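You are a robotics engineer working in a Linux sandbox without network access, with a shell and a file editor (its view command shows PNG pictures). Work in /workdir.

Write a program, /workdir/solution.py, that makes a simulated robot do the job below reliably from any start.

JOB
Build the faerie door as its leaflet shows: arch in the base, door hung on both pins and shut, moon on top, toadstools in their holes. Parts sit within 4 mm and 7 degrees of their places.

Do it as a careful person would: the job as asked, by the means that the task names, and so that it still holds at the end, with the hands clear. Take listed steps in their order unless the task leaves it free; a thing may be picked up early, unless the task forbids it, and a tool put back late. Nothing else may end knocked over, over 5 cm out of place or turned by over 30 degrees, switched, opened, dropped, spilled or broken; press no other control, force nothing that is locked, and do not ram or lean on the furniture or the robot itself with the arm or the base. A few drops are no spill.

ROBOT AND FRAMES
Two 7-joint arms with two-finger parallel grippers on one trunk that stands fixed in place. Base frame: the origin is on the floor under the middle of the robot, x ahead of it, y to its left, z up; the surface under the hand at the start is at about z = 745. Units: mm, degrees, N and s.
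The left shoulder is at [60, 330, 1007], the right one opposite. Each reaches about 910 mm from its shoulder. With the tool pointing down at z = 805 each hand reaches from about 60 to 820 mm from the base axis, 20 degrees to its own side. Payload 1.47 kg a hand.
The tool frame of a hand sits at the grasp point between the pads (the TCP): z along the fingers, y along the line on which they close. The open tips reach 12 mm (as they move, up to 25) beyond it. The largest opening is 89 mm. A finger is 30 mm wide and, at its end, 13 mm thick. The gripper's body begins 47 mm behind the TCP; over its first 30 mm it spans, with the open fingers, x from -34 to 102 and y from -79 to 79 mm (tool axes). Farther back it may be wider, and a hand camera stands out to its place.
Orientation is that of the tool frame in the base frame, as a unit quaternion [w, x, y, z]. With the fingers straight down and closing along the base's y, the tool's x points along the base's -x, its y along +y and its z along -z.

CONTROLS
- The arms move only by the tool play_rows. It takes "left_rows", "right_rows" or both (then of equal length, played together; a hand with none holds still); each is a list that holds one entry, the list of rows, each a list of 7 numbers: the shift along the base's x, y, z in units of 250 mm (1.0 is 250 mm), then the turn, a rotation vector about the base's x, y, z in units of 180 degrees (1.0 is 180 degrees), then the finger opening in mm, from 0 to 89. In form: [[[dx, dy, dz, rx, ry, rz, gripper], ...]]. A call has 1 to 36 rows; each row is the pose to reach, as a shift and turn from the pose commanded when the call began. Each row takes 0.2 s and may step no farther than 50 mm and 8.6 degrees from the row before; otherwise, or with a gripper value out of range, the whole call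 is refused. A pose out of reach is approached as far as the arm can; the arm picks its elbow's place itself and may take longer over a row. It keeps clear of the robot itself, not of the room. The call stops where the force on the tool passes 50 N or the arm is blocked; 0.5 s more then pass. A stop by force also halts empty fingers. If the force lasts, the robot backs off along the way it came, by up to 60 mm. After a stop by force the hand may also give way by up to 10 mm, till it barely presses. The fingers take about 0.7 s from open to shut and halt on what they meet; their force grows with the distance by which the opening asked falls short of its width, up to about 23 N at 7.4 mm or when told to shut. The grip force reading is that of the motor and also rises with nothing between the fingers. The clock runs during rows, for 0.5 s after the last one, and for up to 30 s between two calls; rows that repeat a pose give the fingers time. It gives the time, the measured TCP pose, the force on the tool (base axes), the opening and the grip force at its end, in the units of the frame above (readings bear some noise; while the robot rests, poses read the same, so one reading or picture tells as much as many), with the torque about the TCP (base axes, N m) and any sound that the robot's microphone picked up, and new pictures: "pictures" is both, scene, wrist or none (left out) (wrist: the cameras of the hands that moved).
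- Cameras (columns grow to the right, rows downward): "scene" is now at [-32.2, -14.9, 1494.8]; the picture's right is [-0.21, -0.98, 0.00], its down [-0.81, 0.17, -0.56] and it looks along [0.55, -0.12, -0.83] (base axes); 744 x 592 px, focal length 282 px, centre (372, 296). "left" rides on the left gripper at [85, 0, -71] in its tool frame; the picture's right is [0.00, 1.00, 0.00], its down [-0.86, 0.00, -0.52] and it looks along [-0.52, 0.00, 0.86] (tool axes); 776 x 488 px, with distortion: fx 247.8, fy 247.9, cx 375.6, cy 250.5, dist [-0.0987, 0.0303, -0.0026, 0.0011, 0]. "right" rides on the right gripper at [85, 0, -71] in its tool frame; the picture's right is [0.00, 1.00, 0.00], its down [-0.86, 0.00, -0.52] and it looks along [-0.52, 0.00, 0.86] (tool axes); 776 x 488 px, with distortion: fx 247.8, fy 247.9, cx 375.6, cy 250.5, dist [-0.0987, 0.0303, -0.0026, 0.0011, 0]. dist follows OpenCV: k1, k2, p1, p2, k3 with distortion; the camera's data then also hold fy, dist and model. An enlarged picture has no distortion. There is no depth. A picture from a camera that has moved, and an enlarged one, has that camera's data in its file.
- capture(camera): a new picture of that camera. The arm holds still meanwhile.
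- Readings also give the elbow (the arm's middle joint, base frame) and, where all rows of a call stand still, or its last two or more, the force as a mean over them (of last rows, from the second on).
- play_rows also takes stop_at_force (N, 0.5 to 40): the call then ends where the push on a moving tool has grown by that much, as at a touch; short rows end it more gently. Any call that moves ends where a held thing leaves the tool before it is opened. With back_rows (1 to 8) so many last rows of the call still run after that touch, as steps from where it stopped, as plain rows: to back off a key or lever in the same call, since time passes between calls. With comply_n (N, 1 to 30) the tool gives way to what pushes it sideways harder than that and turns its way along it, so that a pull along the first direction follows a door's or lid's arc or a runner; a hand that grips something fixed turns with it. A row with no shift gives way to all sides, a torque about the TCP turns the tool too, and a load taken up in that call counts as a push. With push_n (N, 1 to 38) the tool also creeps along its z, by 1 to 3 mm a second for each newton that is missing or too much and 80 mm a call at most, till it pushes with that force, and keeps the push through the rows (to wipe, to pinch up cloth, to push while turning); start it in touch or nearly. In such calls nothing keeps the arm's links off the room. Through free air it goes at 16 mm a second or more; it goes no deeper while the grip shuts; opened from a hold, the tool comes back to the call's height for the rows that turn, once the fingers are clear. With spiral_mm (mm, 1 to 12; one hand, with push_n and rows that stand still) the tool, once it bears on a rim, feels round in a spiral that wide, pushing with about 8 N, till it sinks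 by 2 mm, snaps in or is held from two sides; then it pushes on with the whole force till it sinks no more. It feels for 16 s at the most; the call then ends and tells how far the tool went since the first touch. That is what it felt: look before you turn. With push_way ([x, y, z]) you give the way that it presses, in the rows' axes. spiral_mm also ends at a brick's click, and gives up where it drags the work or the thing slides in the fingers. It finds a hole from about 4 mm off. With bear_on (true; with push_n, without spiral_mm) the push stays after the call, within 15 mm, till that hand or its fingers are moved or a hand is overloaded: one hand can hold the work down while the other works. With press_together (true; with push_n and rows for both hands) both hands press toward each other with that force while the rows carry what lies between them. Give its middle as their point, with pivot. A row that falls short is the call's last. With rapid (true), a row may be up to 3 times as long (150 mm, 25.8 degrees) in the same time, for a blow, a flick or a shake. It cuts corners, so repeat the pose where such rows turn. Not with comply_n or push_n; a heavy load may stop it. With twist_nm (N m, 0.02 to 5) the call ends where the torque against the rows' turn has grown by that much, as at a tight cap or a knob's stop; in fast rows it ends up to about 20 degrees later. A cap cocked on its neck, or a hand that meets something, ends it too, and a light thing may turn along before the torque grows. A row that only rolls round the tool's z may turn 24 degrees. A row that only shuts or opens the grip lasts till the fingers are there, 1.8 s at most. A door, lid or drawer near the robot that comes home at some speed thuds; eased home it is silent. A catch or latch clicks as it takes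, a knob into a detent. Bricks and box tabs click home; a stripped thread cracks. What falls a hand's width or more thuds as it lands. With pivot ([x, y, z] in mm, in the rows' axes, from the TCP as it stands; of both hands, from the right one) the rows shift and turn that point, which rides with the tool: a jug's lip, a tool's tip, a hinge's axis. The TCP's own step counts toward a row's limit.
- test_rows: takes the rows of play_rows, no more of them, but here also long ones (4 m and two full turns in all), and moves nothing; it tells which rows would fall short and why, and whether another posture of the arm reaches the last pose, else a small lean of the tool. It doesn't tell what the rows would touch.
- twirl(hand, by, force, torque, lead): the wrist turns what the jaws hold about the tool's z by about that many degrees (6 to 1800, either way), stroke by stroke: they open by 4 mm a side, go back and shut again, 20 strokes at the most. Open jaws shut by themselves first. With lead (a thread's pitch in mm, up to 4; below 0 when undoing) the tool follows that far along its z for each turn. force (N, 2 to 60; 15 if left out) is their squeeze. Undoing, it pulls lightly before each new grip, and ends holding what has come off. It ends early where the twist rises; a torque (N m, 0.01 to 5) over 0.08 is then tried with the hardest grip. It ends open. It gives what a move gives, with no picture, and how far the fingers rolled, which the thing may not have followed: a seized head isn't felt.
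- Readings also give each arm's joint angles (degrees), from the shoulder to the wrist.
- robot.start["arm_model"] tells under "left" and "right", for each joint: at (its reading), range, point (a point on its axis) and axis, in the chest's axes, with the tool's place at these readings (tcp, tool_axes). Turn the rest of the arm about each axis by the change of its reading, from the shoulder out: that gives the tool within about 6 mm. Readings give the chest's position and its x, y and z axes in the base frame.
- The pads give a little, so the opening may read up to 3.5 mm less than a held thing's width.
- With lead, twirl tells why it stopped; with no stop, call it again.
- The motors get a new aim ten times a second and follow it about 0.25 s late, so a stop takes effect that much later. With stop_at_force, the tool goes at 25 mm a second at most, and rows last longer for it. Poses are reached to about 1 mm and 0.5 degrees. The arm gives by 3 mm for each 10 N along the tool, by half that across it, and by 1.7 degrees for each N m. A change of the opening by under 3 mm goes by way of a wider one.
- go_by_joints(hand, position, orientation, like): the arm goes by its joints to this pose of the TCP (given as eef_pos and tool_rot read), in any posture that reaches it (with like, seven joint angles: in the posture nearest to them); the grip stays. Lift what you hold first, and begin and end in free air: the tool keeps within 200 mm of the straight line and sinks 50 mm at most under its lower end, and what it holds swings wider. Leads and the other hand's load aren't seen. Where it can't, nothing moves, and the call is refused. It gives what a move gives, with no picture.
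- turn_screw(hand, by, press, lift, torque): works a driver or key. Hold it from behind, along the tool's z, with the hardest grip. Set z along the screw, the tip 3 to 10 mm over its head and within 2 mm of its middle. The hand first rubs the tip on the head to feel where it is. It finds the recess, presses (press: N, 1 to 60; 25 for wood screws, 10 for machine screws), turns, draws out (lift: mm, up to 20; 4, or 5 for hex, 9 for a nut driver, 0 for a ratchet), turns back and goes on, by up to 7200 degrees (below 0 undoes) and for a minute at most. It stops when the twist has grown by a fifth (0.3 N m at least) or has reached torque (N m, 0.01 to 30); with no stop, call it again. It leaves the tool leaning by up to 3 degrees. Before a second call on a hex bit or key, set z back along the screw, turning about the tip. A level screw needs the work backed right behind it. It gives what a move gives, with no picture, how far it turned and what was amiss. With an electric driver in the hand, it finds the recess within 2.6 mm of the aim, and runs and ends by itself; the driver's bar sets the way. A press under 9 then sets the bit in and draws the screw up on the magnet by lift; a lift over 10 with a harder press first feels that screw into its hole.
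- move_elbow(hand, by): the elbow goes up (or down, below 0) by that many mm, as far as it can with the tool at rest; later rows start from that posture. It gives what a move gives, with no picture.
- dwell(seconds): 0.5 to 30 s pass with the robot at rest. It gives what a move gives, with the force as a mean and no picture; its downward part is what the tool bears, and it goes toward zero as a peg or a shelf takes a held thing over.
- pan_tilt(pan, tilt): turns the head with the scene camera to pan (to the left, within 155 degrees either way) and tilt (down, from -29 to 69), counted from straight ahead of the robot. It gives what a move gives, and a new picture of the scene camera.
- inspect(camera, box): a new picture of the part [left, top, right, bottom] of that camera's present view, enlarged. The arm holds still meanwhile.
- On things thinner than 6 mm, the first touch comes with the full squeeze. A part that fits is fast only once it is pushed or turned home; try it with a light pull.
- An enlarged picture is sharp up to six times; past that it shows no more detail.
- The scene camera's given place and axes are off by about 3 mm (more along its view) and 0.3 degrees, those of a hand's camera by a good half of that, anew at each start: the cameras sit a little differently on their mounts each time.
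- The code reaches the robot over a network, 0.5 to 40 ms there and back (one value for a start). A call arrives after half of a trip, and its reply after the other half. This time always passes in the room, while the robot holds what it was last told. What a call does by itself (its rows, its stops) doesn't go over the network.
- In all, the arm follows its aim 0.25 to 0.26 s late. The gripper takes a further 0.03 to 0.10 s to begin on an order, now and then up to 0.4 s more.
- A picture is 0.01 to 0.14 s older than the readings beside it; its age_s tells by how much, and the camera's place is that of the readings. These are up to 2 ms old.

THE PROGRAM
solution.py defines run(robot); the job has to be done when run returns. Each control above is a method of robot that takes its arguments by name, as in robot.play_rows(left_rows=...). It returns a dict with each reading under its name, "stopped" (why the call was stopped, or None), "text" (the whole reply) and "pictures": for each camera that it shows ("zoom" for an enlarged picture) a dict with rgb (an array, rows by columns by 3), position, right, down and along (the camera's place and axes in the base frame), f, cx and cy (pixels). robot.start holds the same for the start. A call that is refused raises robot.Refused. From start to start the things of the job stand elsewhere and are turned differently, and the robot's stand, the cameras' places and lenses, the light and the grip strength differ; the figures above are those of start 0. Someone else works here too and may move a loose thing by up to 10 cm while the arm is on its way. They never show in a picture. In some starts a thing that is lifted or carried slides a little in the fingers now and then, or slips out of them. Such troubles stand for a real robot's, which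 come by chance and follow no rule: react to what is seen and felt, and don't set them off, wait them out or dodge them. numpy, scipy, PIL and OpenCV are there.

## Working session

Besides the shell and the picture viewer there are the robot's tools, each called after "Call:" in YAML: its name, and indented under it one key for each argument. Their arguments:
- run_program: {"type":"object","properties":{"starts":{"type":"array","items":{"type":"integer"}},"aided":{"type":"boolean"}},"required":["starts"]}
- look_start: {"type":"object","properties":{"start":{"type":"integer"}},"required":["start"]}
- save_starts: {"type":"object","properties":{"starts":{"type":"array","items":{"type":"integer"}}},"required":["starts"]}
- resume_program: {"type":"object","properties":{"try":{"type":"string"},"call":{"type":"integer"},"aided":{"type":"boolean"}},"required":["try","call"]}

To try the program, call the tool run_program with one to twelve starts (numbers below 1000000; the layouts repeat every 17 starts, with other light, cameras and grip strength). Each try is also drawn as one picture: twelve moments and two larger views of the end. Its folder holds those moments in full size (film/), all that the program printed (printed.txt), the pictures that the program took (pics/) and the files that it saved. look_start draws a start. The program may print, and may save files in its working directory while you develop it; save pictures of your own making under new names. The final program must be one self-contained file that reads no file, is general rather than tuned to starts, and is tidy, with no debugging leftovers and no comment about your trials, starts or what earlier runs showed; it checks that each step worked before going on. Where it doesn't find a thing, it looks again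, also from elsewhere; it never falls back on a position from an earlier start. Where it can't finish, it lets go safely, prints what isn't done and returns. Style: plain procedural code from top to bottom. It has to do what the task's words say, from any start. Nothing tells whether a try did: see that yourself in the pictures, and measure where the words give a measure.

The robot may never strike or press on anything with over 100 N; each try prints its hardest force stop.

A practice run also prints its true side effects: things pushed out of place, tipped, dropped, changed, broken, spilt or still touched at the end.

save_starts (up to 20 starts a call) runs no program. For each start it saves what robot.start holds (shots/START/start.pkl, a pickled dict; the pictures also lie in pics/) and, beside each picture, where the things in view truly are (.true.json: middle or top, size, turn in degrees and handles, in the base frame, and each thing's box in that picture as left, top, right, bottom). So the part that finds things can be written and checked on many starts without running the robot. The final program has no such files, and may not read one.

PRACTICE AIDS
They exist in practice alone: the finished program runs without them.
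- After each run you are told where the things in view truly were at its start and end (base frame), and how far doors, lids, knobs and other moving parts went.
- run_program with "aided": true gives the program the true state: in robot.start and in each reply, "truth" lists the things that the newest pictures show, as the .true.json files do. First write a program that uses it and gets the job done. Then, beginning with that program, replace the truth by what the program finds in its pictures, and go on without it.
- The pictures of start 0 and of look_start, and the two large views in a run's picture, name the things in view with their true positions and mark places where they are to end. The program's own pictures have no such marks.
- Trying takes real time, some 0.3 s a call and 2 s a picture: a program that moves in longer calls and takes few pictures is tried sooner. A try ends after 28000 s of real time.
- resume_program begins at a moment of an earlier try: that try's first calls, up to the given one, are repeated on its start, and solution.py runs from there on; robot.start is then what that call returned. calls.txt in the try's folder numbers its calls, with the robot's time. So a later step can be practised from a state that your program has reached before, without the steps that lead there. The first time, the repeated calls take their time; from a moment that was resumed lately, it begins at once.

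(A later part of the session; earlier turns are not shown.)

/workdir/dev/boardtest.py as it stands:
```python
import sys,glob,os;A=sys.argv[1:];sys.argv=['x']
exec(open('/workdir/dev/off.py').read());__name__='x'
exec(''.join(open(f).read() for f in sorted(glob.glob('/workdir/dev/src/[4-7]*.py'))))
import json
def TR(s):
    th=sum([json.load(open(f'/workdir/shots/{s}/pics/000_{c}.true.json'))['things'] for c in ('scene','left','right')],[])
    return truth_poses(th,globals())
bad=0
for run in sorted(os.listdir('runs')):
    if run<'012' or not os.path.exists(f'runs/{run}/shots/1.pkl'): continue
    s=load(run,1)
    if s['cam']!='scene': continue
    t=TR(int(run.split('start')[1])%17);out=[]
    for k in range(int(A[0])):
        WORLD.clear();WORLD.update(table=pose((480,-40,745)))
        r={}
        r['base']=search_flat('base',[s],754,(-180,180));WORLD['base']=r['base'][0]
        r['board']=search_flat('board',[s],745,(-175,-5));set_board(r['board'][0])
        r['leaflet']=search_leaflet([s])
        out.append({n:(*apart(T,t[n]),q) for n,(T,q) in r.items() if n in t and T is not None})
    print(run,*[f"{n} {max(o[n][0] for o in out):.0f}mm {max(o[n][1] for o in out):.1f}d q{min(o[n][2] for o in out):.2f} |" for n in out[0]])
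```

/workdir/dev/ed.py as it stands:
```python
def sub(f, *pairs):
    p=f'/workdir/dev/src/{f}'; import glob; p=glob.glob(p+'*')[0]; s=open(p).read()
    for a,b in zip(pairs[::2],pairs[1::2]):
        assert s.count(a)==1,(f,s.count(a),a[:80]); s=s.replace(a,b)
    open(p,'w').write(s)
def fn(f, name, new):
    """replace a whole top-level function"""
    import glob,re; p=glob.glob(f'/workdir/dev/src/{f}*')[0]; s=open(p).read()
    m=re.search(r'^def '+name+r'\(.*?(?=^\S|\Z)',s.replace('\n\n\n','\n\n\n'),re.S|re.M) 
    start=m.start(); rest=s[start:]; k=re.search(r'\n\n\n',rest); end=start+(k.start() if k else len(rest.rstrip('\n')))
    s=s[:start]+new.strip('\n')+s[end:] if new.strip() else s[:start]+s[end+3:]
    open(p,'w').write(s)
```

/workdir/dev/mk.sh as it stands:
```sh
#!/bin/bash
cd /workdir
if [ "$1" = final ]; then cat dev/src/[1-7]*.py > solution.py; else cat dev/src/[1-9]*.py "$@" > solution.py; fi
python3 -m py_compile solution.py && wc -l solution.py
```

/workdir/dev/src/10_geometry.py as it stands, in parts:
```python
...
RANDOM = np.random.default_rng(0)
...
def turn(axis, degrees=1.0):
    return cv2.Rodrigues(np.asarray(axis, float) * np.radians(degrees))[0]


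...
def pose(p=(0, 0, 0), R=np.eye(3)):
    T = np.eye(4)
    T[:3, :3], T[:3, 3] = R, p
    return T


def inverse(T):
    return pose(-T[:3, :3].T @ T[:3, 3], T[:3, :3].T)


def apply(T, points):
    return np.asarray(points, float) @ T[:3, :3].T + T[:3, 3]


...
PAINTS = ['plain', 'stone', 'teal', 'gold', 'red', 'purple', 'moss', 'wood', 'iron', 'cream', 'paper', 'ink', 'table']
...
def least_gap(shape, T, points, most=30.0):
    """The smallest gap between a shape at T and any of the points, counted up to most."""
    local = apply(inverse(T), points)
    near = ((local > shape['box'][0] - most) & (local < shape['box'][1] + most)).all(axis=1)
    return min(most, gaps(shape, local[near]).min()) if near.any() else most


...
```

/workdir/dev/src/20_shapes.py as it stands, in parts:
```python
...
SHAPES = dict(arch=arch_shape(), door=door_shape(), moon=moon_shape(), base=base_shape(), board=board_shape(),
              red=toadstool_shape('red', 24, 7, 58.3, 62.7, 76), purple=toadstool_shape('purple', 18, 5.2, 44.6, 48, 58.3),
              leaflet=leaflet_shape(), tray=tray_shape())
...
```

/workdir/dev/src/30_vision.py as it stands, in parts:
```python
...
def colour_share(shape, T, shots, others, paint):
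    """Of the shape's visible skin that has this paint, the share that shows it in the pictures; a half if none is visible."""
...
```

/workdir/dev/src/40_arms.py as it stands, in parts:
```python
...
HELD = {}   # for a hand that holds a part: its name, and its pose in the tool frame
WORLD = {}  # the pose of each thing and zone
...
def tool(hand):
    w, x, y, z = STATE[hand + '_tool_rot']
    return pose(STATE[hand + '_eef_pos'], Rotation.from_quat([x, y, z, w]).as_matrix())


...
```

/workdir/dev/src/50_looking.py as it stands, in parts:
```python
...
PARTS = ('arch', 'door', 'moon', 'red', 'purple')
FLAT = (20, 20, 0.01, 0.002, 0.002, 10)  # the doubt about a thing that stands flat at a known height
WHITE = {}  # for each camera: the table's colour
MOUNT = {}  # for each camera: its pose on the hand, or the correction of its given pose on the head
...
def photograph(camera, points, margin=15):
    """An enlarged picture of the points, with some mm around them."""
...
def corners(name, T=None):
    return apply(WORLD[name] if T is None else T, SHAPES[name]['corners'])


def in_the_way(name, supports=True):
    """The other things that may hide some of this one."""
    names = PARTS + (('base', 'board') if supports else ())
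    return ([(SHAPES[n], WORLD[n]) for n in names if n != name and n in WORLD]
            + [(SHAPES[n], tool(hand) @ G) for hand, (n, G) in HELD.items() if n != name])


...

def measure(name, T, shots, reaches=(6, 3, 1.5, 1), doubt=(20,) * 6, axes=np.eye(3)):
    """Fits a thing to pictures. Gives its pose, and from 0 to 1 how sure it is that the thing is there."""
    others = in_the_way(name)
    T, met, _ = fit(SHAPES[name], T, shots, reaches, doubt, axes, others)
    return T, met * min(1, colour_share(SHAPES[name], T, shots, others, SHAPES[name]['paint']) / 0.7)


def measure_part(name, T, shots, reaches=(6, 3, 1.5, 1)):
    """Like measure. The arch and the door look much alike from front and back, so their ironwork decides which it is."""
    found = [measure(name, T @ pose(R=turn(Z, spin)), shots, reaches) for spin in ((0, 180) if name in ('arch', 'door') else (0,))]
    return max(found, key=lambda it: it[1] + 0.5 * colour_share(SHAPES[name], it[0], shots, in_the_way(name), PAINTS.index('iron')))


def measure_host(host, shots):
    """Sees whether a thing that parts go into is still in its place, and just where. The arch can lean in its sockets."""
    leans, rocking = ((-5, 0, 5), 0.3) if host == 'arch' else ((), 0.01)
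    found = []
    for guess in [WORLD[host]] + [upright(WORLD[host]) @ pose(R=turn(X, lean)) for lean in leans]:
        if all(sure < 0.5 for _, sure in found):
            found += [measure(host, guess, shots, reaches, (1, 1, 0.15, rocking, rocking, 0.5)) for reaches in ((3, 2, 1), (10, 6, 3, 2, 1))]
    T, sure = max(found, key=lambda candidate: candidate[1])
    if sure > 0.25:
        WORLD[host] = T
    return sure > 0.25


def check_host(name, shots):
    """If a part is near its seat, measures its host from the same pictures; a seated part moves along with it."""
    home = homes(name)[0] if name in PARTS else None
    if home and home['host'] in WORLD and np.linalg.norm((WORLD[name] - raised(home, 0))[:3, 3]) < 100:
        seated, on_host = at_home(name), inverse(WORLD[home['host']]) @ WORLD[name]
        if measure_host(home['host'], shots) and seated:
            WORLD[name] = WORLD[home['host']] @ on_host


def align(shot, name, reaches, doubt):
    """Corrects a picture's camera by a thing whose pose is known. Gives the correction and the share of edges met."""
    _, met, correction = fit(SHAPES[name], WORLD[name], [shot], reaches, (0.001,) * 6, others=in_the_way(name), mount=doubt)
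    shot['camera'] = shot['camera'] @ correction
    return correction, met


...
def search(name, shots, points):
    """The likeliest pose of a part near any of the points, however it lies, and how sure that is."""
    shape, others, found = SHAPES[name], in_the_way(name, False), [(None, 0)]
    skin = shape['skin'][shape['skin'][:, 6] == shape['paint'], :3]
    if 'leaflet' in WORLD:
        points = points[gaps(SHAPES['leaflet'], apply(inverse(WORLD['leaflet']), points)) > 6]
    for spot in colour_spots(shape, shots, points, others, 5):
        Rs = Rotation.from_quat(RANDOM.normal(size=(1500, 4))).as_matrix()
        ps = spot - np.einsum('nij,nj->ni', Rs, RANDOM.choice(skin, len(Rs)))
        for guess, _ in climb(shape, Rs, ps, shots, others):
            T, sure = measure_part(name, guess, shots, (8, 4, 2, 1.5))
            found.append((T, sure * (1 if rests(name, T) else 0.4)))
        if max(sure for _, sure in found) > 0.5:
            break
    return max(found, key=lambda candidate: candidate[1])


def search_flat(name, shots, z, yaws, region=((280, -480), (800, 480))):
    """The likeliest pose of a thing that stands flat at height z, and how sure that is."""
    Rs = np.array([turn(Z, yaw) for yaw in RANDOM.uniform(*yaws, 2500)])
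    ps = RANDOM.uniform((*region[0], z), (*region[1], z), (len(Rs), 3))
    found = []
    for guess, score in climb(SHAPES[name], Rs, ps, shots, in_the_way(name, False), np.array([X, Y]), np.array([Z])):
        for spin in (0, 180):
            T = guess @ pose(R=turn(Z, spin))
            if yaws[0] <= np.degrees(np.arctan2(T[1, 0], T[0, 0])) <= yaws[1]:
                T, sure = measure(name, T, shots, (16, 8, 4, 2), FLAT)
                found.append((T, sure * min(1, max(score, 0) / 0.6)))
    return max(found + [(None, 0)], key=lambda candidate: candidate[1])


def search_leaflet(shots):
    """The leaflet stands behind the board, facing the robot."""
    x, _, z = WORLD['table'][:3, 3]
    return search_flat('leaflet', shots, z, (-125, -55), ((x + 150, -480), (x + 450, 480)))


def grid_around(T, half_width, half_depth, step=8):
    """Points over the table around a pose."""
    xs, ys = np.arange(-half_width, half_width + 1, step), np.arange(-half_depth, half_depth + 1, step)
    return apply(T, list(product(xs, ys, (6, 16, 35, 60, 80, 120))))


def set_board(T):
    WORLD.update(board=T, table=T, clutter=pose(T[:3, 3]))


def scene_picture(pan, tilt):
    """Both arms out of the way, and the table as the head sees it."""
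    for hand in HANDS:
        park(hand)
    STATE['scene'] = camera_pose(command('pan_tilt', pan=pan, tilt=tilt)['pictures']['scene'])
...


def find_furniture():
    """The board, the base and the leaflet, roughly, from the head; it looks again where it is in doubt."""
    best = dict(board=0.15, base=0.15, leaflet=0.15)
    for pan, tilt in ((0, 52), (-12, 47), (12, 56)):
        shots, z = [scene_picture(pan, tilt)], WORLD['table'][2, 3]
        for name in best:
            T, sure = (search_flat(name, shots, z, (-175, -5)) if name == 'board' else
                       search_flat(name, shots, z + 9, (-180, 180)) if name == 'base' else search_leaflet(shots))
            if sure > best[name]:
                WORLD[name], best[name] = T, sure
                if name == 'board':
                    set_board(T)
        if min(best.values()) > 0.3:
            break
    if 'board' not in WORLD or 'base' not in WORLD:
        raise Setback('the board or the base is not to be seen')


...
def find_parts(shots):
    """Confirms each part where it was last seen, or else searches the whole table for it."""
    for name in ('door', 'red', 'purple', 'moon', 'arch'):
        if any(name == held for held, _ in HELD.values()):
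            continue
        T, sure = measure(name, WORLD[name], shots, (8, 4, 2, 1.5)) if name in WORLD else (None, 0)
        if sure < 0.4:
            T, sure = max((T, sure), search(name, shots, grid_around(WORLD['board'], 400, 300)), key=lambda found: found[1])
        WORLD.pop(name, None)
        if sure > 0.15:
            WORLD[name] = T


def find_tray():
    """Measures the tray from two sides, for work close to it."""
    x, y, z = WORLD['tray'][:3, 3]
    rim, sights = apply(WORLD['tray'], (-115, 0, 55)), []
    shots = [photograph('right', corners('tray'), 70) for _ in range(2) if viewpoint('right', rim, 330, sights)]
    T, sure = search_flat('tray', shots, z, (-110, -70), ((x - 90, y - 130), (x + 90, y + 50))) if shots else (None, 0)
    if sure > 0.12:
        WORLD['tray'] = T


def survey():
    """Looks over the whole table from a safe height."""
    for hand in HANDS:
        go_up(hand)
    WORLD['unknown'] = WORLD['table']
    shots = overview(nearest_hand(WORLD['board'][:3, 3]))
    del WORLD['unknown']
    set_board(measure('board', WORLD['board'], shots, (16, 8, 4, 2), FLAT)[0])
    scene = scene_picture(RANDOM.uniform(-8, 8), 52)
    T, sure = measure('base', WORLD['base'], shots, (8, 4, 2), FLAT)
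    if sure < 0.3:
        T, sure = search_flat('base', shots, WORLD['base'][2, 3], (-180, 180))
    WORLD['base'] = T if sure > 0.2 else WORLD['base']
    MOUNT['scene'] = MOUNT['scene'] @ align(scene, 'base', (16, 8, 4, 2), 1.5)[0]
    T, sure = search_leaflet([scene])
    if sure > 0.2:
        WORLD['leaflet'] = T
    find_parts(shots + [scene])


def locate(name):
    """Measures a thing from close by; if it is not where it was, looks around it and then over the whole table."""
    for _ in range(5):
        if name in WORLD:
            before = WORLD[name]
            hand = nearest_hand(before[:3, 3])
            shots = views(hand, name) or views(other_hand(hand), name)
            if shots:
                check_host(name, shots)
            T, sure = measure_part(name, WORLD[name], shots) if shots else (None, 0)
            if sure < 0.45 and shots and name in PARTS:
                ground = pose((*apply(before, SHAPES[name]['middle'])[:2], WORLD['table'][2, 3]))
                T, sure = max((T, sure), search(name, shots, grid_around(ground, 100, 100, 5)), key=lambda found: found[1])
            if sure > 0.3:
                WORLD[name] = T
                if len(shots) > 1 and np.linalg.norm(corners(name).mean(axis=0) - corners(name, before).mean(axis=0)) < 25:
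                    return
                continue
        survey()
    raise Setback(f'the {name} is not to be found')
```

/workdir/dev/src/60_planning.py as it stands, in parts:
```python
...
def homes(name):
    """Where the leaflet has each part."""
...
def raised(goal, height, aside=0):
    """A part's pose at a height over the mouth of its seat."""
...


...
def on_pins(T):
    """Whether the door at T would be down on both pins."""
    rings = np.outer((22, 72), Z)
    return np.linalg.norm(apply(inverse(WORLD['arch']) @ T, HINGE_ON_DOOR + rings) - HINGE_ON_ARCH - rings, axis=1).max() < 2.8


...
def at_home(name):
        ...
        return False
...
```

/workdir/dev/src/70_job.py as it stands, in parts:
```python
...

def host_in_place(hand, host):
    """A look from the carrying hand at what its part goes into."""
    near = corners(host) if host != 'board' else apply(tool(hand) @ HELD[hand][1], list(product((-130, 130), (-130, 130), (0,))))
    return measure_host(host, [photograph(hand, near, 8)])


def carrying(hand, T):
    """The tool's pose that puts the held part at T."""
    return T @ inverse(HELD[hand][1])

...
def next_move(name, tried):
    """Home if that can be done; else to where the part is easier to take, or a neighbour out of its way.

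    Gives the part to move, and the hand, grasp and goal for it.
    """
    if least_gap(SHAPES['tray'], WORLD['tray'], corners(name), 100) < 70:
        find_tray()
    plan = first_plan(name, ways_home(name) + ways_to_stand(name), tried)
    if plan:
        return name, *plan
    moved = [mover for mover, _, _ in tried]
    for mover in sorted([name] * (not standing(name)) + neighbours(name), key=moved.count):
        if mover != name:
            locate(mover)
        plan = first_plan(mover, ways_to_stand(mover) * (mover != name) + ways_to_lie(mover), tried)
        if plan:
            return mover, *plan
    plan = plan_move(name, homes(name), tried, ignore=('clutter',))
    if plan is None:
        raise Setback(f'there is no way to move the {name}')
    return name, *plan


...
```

```bash
cd /workdir && cat > /tmp/e.py <<'E'
exec(open('/workdir/dev/ed.py').read())
fn('50','check_host','''
def check_host(name, shots):
    """If a part is near its seat, measures its host and sets the pictures right by it; a seated part moves along."""
    home = homes(name)[0] if name in PARTS else None
    if home and home['host'] in WORLD and np.linalg.norm((WORLD[name] - raised(home, 0))[:3, 3]) < 100:
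        host = home['host']
        seated, on_host = at_home(name), inverse(WORLD[host]) @ WORLD[name]
        if measure_host(host, shots):
            for shot in shots:
                align(shot, host, (3, 1.5, 1), 0.5)
            if seated:
                WORLD[name] = WORLD[host] @ on_host
''')
fn('50','measure_part','''
def measure_part(name, T, shots, reaches=(6, 3, 1.5, 1)):
    """Like measure. The arch and the door look much alike from front and back, so their ironwork decides which it is."""
    if name not in ('arch', 'door'):
        return measure(name, T, shots, reaches, FLAT if name == 'base' else FREE)
    found = [measure(name, T @ pose(R=turn(Z, spin)), shots, reaches) for spin in (0, 180)]
    iron = [colour_share(SHAPES[name], T, shots, in_the_way(name), PAINTS.index('iron')) for T, _ in found]
    return found[np.argmax([sure + 0.5 * share for (_, sure), share in zip(found, iron)])]
''')
sub('50',"FLAT = (20, 20, 0.01, 0.002, 0.002, 10)  # the doubt about a thing that stands flat at a known height\n",
 "FREE = (20, 20, 20, 20, 20, 20)  # the doubt about a thing that may lie anyhow: along and about x, y and z\nFLAT = (20, 20, 0.01, 0.002, 0.002, 10)  # the doubt about a thing that stands flat at a known height\n",
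 "reaches=(6, 3, 1.5, 1), doubt=(20,) * 6, axes","reaches=(6, 3, 1.5, 1), doubt=FREE, axes",
 """    set_board(measure('board', WORLD['board'], shots, (16, 8, 4, 2), FLAT)[0])
    scene = scene_picture(RANDOM.uniform(-8, 8), 52)
    T, sure = measure('base', WORLD['base'], shots, (8, 4, 2), FLAT)
    if sure < 0.3:
        T, sure = search_flat('base', shots, WORLD['base'][2, 3], (-180, 180))
    WORLD['base'] = T if sure > 0.2 else WORLD['base']
""","""    for name in ('base', 'board'):
        T, sure = measure(name, WORLD[name], shots, (16, 8, 4, 2), FLAT)
        if sure < 0.3:
            T, sure = best_of((T, sure), search_flat(name, shots, WORLD[name][2, 3], YAWS[name]))
        if sure > 0.2:
            WORLD[name] = T
    set_board(WORLD['board'])
    scene = scene_picture(RANDOM.uniform(-8, 8), 52)
""",
"""            T, sure = (search_flat(name, shots, z, (-175, -5)) if name == 'board' else
                       search_flat(name, shots, z + 9, (-180, 180)) if name == 'base' else search_leaflet(shots))
""","""            T, sure = search_leaflet(shots) if name == 'leaflet' else search_flat(name, shots, z + 9 * (name == 'base'))
""",
"search_flat(name, shots, WORLD[name][2, 3], YAWS[name])","search_flat(name, shots, WORLD[name][2, 3])",
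"def search_flat(name, shots, z, yaws, region=((280, -480), (800, 480))):","def search_flat(name, shots, z, region=((280, -480), (800, 480))):",
"    Rs = np.array([turn(Z, yaw) for yaw in RANDOM.uniform(*yaws, 2500)])\n","    yaws = YAWS[name]\n    Rs = np.array([turn(Z, yaw) for yaw in RANDOM.uniform(*yaws, 2500)])\n",
"search_flat('leaflet', shots, z, (-125, -55), ((x + 150","search_flat('leaflet', shots, z, ((x + 150",
"search_flat('tray', shots, z, (-110, -70), ((x - 90","search_flat('tray', shots, z, ((x - 90",
"WHITE = {}","YAWS = dict(base=(-180, 180), board=(-175, -5), leaflet=(-125, -55), tray=(-110, -70))  # how each may be turned\nWHITE = {}",
"def measure(name, T, shots,",'''def best_of(*found):
    """The surest of some (pose, sureness) pairs."""
    return max(found, key=lambda candidate: candidate[1])


def measure(name, T, shots,''',
"    T, sure = max(found, key=lambda candidate: candidate[1])\n    if sure > 0.25:","    T, sure = best_of(*found)\n    if sure > 0.25:",
"            break\n    return max(found, key=lambda candidate: candidate[1])","            break\n    return best_of(*found)",
"return max(found + [(None, 0)], key=lambda candidate: candidate[1])","return best_of(*found, (None, 0))",
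"T, sure = max((T, sure), search(name, shots, grid_around(WORLD['board'], 400, 300)), key=lambda found: found[1])","T, sure = best_of((T, sure), search(name, shots, grid_around(WORLD['board'], 400, 300)))",
"T, sure = max((T, sure), search(name, shots, grid_around(ground, 100, 100, 5)), key=lambda found: found[1])","T, sure = best_of((T, sure), search(name, shots, grid_around(ground, 100, 100, 5)))",
)
fn('70','host_in_place','''
def host_in_place(hand, host):
    """A look from the carrying hand at what its part goes into. Gives whether that is still there."""
    if host != 'board':
        return measure_host(host, [photograph(hand, corners(host), 8)])
    around = apply(tool(hand) @ HELD[hand][1], list(product((-130, 130), (-130, 130), (0,))))
    measure_host(host, [photograph(hand, around, 8)])
    return True
''')
sub('70',"    if least_gap(SHAPES['tray'], WORLD['tray'], corners(name), 100) < 70:",
 "    both_ends = np.vstack([corners(name), corners(name, raised(homes(name)[0], 0))])\n    if least_gap(SHAPES['tray'], WORLD['tray'], both_ends, 100) < 70:")
sub('60',"axis=1).max() < 2.8","axis=1).max() < 3.8")
E
python3 /tmp/e.py; sed -i "s/search_flat('base',\[s\],754,(-180,180))/search_flat('base',[s],754)/; s/search_flat('board',\[s\],745,(-175,-5))/search_flat('board',[s],745)/" dev/boardtest.py; cat >> dev/boardtest.py <<'E'
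    if 'leaflet' not in t: print('    leaflet',r['leaflet'][0][:3,3].round(),round(r['leaflet'][1],2))
E
python3 dev/boardtest.py 2 | grep -B1 "   leaflet" | grep -v '^--' | cut -c1-90 | paste - - | awk '{print $1, $(NF-4),$(NF-3),$(NF-2),$(NF-1),$NF}'
```

```text
016_start1 leaflet [725. 261. 745.] 0.42
016_start11 leaflet [736. 204. 745.] 0.38
016_start6 leaflet [815. 139. 745.] 0.45
016_start7 leaflet [826. 96. 745.] 0.43
017_start10 leaflet [780. 111. 745.] 0.36
017_start12 leaflet [854. 124. 745.] 0.46
017_start4 leaflet [762. 300. 745.] 0.29
017_start8 leaflet [785. 112. 745.] 0.4
018_start18 leaflet [726. 255. 745.] 0.38
018_start20 leaflet [737. 163. 745.] 0.4
018_start21 leaflet [762. 292. 745.] 0.31
018_start23 leaflet [826. 138. 745.] 0.45
018_start24 leaflet [824. 103. 745.] 0.43
```

```bash
cd /workdir && dev/mk.sh
```

```text
1864 solution.py
```

Call:
run_program:
  starts: [25,26,27,28,29,30,31,32,33,34]

```text
start 25: the program ran to its end; ended at 467 s after 217 calls; force stops 0; side effects: none; picture: runs/019_start25/film.png
truly, at the start (base frame, mm): mossy base middle [490.0, -262.0, 768.0], turned -97.0 degrees; stone arch middle [521.0, 8.0, 835.0], turned -90.0 degrees; teal faerie door middle [413.0, 15.0, 810.0], turned -90.0 degrees; gold moon topper middle [633.0, -166.0, 763.0], turned 58.0 degrees; red toadstool middle [638.0, -81.0, 783.0], turned 9.0 degrees; purple toadstool middle [372.0, -399.0, 774.0], turned -138.0 degrees; purple t-shirt middle [481.0, -638.0, 783.0]; laundry tray middle [477.0, -630.0, 772.0], turned -90.0 degrees; faerie door project board middle [459.0, -123.0, 755.0], turned -90.0 degrees; folded green t-shirt middle [457.0, 305.0, 776.0], turned -89.0 degrees; folded green t-shirt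 middle [467.0, 309.0, 755.0], turned -91.0 degrees
truly, at the end (base frame, mm): mossy base middle [490.0, -262.0, 768.0], turned -97.0 degrees; stone arch middle [515.0, -265.0, 848.0], turned -98.0 degrees; teal faerie door middle [505.0, -256.0, 842.0], turned -97.0 degrees; gold moon topper middle [521.0, -266.0, 938.0], turned 82.0 degrees; red toadstool middle [454.0, -326.0, 805.0], turned 9.0 degrees; purple toadstool middle [471.0, -185.0, 796.0], turned -81.0 degrees; folded green t-shirt middle [457.0, 305.0, 776.0], turned -89.0 degrees; folded green t-shirt middle [467.0, 309.0, 755.0], turned -91.0 degrees; half moon middle [422.0, 503.0, 751.0], turned -65.0 degrees; sign letter a middle [337.0, 497.0, 751.0], turned -70.0 degrees
The faerie door is built.
calls 217 pics 83 clock 466.9 real 505

start 26: the program ran to its end; ended at 468 s after 216 calls; force stops 0; side effects: none; picture: runs/019_start26/film.png
truly, at the start (base frame, mm): mossy base middle [633.0, -77.0, 768.0], turned -22.0 degrees; stone arch middle [582.0, 199.0, 835.0], turned -90.0 degrees; teal faerie door middle [473.0, 207.0, 810.0], turned -90.0 degrees; gold moon topper middle [343.0, 49.0, 763.0], turned 48.0 degrees; red toadstool middle [444.0, 106.0, 792.0], turned 72.0 degrees; purple toadstool middle [353.0, -148.0, 774.0], turned -32.0 degrees; faerie door project board middle [519.0, 69.0, 755.0], turned -90.0 degrees; folded green t-shirt middle [507.0, 506.0, 776.0], turned -89.0 degrees; folded green t-shirt middle [517.0, 510.0, 755.0], turned -91.0 degrees; door leaflet middle [807.0, 267.0, 878.0], turned -96.0 degrees
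truly, at the end (base frame, mm): mossy base middle [633.0, -77.0, 768.0], turned -22.0 degrees; stone arch middle [643.0, -54.0, 848.0], turned -22.0 degrees; teal faerie door middle [632.0, -61.0, 842.0], turned -21.0 degrees; gold moon topper middle [645.0, -47.0, 938.0], turned -22.0 degrees; red toadstool middle [687.0, -127.0, 805.0], turned 75.0 degrees; purple toadstool middle [554.0, -76.0, 796.0], turned -31.0 degrees; folded green t-shirt middle [507.0, 506.0, 776.0], turned -89.0 degrees; purple t-shirt middle [531.0, -438.0, 783.0]; folded green t-shirt middle [517.0, 510.0, 755.0], turned -91.0 degrees
The faerie door is built.
calls 216 pics 81 clock 468.4 real 509

start 27: the program ran to its end; ended at 472 s after 240 calls; force stops 0; side effects: none; picture: runs/019_start27/film.png
truly, at the start (base frame, mm): mossy base middle [571.0, -259.0, 768.0], turned -26.0 degrees; stone arch middle [530.0, 40.0, 835.0], turned -90.0 degrees; teal faerie door middle [422.0, 48.0, 810.0], turned -90.0 degrees; gold moon topper middle [442.0, -49.0, 772.0], turned 76.0 degrees; red toadstool middle [307.0, -134.0, 783.0], turned -164.0 degrees; purple toadstool middle [391.0, -312.0, 783.0], turned -21.0 degrees; purple t-shirt middle [481.0, -588.0, 783.0]; laundry tray middle [477.0, -580.0, 772.0], turned -90.0 degrees; faerie door project board middle [467.0, -90.0, 755.0], turned -90.0 degrees; door leaflet middle [779.0, 113.0, 878.0], turned -95.0 degrees; folded green t-shirt middle [457.0, 355.0, 776.0], turned -89.0 degrees
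truly, at the end (base frame, mm): mossy base middle [571.0, -259.0, 768.0], turned -26.0 degrees; stone arch middle [582.0, -236.0, 848.0], turned -26.0 degrees; teal faerie door middle [570.0, -243.0, 842.0], turned -25.0 degrees; gold moon topper middle [585.0, -230.0, 938.0], turned 155.0 degrees; red toadstool middle [622.0, -312.0, 805.0], turned 113.0 degrees; purple toadstool middle [493.0, -253.0, 796.0], turned -20.0 degrees; folded green t-shirt middle [457.0, 355.0, 776.0], turned -89.0 degrees; folded green t-shirt middle [467.0, 360.0, 755.0], turned -91.0 degrees; half moon middle [422.0, 553.0, 751.0], turned -65.0 degrees; sign letter a middle [337.0, 547.0, 751.0], turned -70.0 degrees
The faerie door is built.
calls 240 pics 97 clock 472.0 real 516

start 28: the program ran to its end; ended at 444 s after 229 calls; force stops 0; side effects: none; picture: runs/019_start28/film.png
truly, at the start (base frame, mm): mossy base middle [480.0, -65.0, 768.0], turned -134.0 degrees; stone arch middle [484.0, 213.0, 835.0], turned -92.0 degrees; teal faerie door middle [376.0, 225.0, 810.0], turned -92.0 degrees; gold moon topper middle [307.0, 163.0, 772.0], turned -128.0 degrees; red toadstool middle [322.0, -233.0, 783.0], turned 139.0 degrees; purple toadstool middle [408.0, 138.0, 783.0], turned 166.0 degrees; faerie door project board middle [416.0, 85.0, 755.0], turned -92.0 degrees; door leaflet middle [731.0, 200.0, 878.0], turned -89.0 degrees; purple t-shirt middle [431.0, -438.0, 783.0]; laundry tray middle [427.0, -430.0, 772.0], turned -90.0 degrees
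truly, at the end (base frame, mm): mossy base middle [480.0, -65.0, 768.0], turned -134.0 degrees; stone arch middle [498.0, -83.0, 848.0], turned -134.0 degrees; teal faerie door middle [496.0, -70.0, 842.0], turned -134.0 degrees; gold moon topper middle [503.0, -88.0, 938.0], turned -133.0 degrees; red toadstool middle [414.0, -95.0, 805.0], turned -127.0 degrees; purple toadstool middle [510.0, 8.0, 796.0], turned 168.0 degrees; purple t-shirt middle [431.0, -438.0, 783.0]; folded green t-shirt middle [407.0, 505.0, 776.0], turned -89.0 degrees; laundry tray middle [427.0, -430.0, 772.0], turned -90.0 degrees; folded green t-shirt middle [417.0, 510.0, 755.0], turned -91.0 degrees
The faerie door is built.
calls 229 pics 94 clock 444.3 real 492

start 29: the program ran to its end; ended at 452 s after 225 calls; force stops 0; side effects: none; picture: runs/019_start29/film.png
truly, at the start (base frame, mm): mossy base middle [506.0, -314.0, 768.0], turned -147.0 degrees; stone arch middle [594.0, 11.0, 835.0], turned -97.0 degrees; teal faerie door middle [487.0, 33.0, 810.0], turned -97.0 degrees; gold moon topper middle [496.0, -68.0, 772.0], turned -113.0 degrees; red toadstool middle [346.0, -216.0, 783.0], turned 123.0 degrees; purple toadstool middle [377.0, -92.0, 783.0], turned 131.0 degrees; faerie door project board middle [514.0, -110.0, 755.0], turned -97.0 degrees; purple t-shirt middle [531.0, -588.0, 783.0]; laundry tray middle [527.0, -580.0, 772.0], turned -90.0 degrees; door leaflet middle [843.0, 125.0, 878.0], turned -93.0 degrees; folded green t-shirt middle [507.0, 355.0, 776.0], turned -89.0 degrees
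truly, at the end (base frame, mm): mossy base middle [506.0, -314.0, 768.0], turned -147.0 degrees; stone arch middle [520.0, -335.0, 848.0], turned -147.0 degrees; teal faerie door middle [521.0, -322.0, 842.0], turned -147.0 degrees; gold moon topper middle [524.0, -340.0, 938.0], turned -147.0 degrees; red toadstool middle [434.0, -329.0, 805.0], turned 110.0 degrees; purple toadstool middle [553.0, -250.0, 796.0], turned 135.0 degrees; folded green t-shirt middle [507.0, 355.0, 776.0], turned -89.0 degrees; folded green t-shirt middle [517.0, 359.0, 755.0], turned -91.0 degrees; sign letter a middle [387.0, 547.0, 751.0], turned -70.0 degrees
The faerie door is built.
calls 225 pics 86 clock 451.6 real 488

start 30: the program ran to its end; ended at 495 s after 235 calls; force stops 0; side effects: none; picture: runs/019_start30/film.png
truly, at the start (base frame, mm): mossy base middle [481.0, -158.0, 768.0], turned 161.0 degrees; stone arch middle [513.0, 103.0, 835.0], turned -94.0 degrees; teal faerie door middle [405.0, 119.0, 810.0], turned -94.0 degrees; gold moon topper middle [620.0, 96.0, 763.0], turned -90.0 degrees; red toadstool middle [305.0, -9.0, 792.0], turned -121.0 degrees; purple toadstool middle [365.0, -344.0, 774.0], turned -115.0 degrees; faerie door project board middle [440.0, -22.0, 755.0], turned -94.0 degrees; folded green t-shirt middle [457.0, 405.0, 776.0], turned -89.0 degrees; folded green t-shirt middle [467.0, 410.0, 755.0], turned -91.0 degrees; door leaflet middle [770.0, 159.0, 878.0], turned -97.0 degrees
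truly, at the end (base frame, mm): mossy base middle [481.0, -158.0, 768.0], turned 161.0 degrees; stone arch middle [473.0, -181.0, 848.0], turned 161.0 degrees; teal faerie door middle [484.0, -174.0, 842.0], turned 161.0 degrees; gold moon topper middle [470.0, -188.0, 938.0], turned -18.0 degrees; red toadstool middle [425.0, -110.0, 805.0], turned -118.0 degrees; purple toadstool middle [560.0, -154.0, 796.0], turned -117.0 degrees; folded green t-shirt middle [457.0, 405.0, 776.0], turned -89.0 degrees; folded green t-shirt middle [467.0, 410.0, 755.0], turned -91.0 degrees
The faerie door is built.
calls 235 pics 94 clock 495.3 real 528

start 31: the program ran to its end; ended at 1746 s after 620 calls; force stops 0; side effects: none; picture: runs/019_start31/film.png
truly, at the start (base frame, mm): mossy base middle [544.0, -176.0, 768.0], turned -7.0 degrees; stone arch middle [480.0, 90.0, 835.0], turned -90.0 degrees; teal faerie door middle [372.0, 98.0, 810.0], turned -90.0 degrees; gold moon topper middle [251.0, -76.0, 763.0], turned 58.0 degrees; red toadstool middle [503.0, -50.0, 792.0], turned -34.0 degrees; purple toadstool middle [390.0, 16.0, 783.0], turned 121.0 degrees; purple t-shirt middle [431.0, -538.0, 783.0]; laundry tray middle [427.0, -530.0, 772.0], turned -90.0 degrees; faerie door project board middle [417.0, -40.0, 755.0], turned -90.0 degrees; folded green t-shirt middle [407.0, 405.0, 776.0], turned -89.0 degrees; door leaflet middle [732.0, 179.0, 878.0], turned -86.0 degrees; folded green t-shirt middle [417.0, 410.0, 755.0], turned -91.0 degrees
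truly, at the end (base frame, mm): mossy base middle [545.0, -176.0, 768.0], turned -7.0 degrees; stone arch middle [547.0, -152.0, 848.0], turned -7.0 degrees; teal faerie door middle [372.0, 98.0, 810.0], turned -90.0 degrees; gold moon topper middle [251.0, -76.0, 763.0], turned 58.0 degrees; red toadstool middle [503.0, -50.0, 792.0], turned -34.0 degrees; purple toadstool middle [419.0, 88.0, 767.0], turned -10.0 degrees; folded green t-shirt middle [407.0, 405.0, 776.0], turned -89.0 degrees; folded green t-shirt middle [417.0, 410.0, 755.0], turned -91.0 degrees
arch: the arch is not where it was
arch: the arch is not to be found
arch: the arch is not to be found
arch: the arch is not to be found
arch: the arch is not to be found
arch: the arch is not to be found
arch: the arch is not to be found
arch: the arch is not to be found
arch: the arch is not to be found
te
    shots = views(hand, name) or views(other_hand(hand), name)
            ~~~~~^^^^^^^^^^^^
  File "solution.py", line 926, in views
    return [photograph(hand, corners(name), margin) for lean in leans if viewpoint(hand, middle, distance, sights, name, lean)]
                                                                         ~~~~~~~~~^^^^^^^^^^^^^^^^^^^^^^^^^^^^^^^^^^^^^^^^^^^^
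  File "solution.py", line 916, in viewpoint
    if travel(hand, T):
       ~~~~~~^^^^^^^^^
  File "solution.py", line 800, in travel
    command('move_elbow', hand=hand, by=float(sag))
    ~~~~~~~^^^^^^^^^^^^^^^^^^^^^^^^^^^^^^^^^^^^^^^^
  File "solution.py", line 1843, in command
    if _D['calls'] > _MOST[0] or _time.time() - _D['t0'] > _MOST[1]: raise RuntimeError('dev guard')
                                                                     ^^^^^^^^^^^^^^^^^^^^^^^^^^^^^^^
RuntimeError: dev guard

calls 621 pics 223 clock 1745.8 real 1585

start 32: the program ran to its end; ended at 478 s after 231 calls; force stops 0; side effects: none; picture: runs/019_start32/film.png
truly, at the start (base frame, mm): mossy base middle [489.0, -66.0, 768.0], turned -154.0 degrees; stone arch middle [488.0, 109.0, 835.0], turned -91.0 degrees; teal faerie door middle [380.0, 118.0, 810.0], turned -91.0 degrees; gold moon topper middle [262.0, 51.0, 763.0], turned 141.0 degrees; red toadstool middle [604.0, 148.0, 762.0], turned 98.0 degrees; purple toadstool middle [234.0, -173.0, 774.0], turned -16.0 degrees; faerie door project board middle [422.0, -20.0, 755.0], turned -91.0 degrees; folded green t-shirt middle [407.0, 455.0, 776.0], turned -89.0 degrees; folded green t-shirt middle [417.0, 460.0, 755.0], turned -91.0 degrees; door leaflet middle [738.0, 209.0, 878.0], turned -89.0 degrees
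truly, at the end (base frame, mm): mossy base middle [489.0, -66.0, 768.0], turned -154.0 degrees; stone arch middle [500.0, -89.0, 848.0], turned -154.0 degrees; teal faerie door middle [503.0, -76.0, 842.0], turned -154.0 degrees; gold moon topper middle [503.0, -94.0, 938.0], turned -154.0 degrees; red toadstool middle [416.0, -72.0, 805.0], turned 109.0 degrees; purple toadstool middle [543.0, -8.0, 796.0], turned -18.0 degrees; folded green t-shirt middle [407.0, 455.0, 776.0], turned -89.0 degrees; folded green t-shirt middle [417.0, 460.0, 755.0], turned -91.0 degrees; purple t-shirt middle [431.0, -488.0, 783.0]; laundry tray middle [427.0, -480.0, 772.0], turned -90.0 degrees
The faerie door is built.
calls 231 pics 84 clock 477.9 real 516

start 33: the program ran to its end; ended at 485 s after 232 calls; force stops 0; side effects: none; picture: runs/019_start33/film.png
truly, at the start (base frame, mm): mossy base middle [511.0, -66.0, 768.0], turned -172.0 degrees; stone arch middle [478.0, 102.0, 835.0], turned -90.0 degrees; teal faerie door middle [370.0, 111.0, 810.0], turned -90.0 degrees; gold moon topper middle [345.0, -332.0, 763.0], turned -19.0 degrees; red toadstool middle [302.0, -32.0, 792.0], turned 170.0 degrees; purple toadstool middle [236.0, -282.0, 774.0], turned 96.0 degrees; faerie door project board middle [414.0, -27.0, 755.0], turned -90.0 degrees; folded green t-shirt middle [407.0, 405.0, 776.0], turned -89.0 degrees; folded green t-shirt middle [417.0, 410.0, 755.0], turned -91.0 degrees; door leaflet middle [745.0, 173.0, 878.0], turned -90.0 degrees; purple t-shirt middle [431.0, -538.0, 783.0]
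truly, at the end (base frame, mm): mossy base middle [511.0, -66.0, 768.0], turned -172.0 degrees; stone arch middle [513.0, -91.0, 848.0], turned -172.0 degrees; teal faerie door middle [519.0, -79.0, 842.0], turned -171.0 degrees; gold moon topper middle [515.0, -97.0, 938.0], turned 9.0 degrees; red toadstool middle [440.0, -49.0, 805.0], turned 170.0 degrees; purple toadstool middle [580.0, -27.0, 796.0], turned 97.0 degrees; folded green t-shirt middle [407.0, 405.0, 776.0], turned -89.0 degrees; folded green t-shirt middle [417.0, 410.0, 755.0], turned -91.0 degrees; purple t-shirt middle [431.0, -538.0, 783.0]
The faerie door is built.
calls 232 pics 91 clock 484.7 real 501

start 34: the program ran to its end; ended at 496 s after 224 calls; force stops 0; side effects: none; picture: runs/019_start34/film.png
truly, at the start (base frame, mm): mossy base middle [449.0, -344.0, 768.0], turned -12.0 degrees; stone arch middle [502.0, -11.0, 835.0], turned -98.0 degrees; teal faerie door middle [396.0, 12.0, 810.0], turned -98.0 degrees; gold moon topper middle [492.0, -106.0, 772.0], turned -176.0 degrees; red toadstool middle [359.0, -208.0, 792.0], turned 141.0 degrees; purple toadstool middle [344.0, -21.0, 783.0], turned -62.0 degrees; faerie door project board middle [421.0, -131.0, 755.0], turned -98.0 degrees; purple t-shirt middle [431.0, -588.0, 783.0]; laundry tray middle [427.0, -580.0, 772.0], turned -90.0 degrees; door leaflet middle [715.0, 87.0, 878.0], turned -90.0 degrees; folded green t-shirt middle [407.0, 355.0, 776.0], turned -89.0 degrees
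truly, at the end (base frame, mm): mossy base middle [449.0, -344.0, 768.0], turned -12.0 degrees; stone arch middle [455.0, -320.0, 848.0], turned -12.0 degrees; teal faerie door middle [445.0, -329.0, 842.0], turned -11.0 degrees; gold moon topper middle [456.0, -314.0, 938.0], turned 168.0 degrees; red toadstool middle [511.0, -384.0, 805.0], turned 141.0 degrees; purple toadstool middle [371.0, -358.0, 796.0], turned -54.0 degrees; folded green t-shirt middle [407.0, 355.0, 776.0], turned -89.0 degrees; folded green t-shirt middle [417.0, 360.0, 755.0], turned -91.0 degrees; half moon middle [372.0, 553.0, 751.0], turned -65.0 degrees
The faerie door is built.
calls 224 pics 85 clock 495.8 real 539
```

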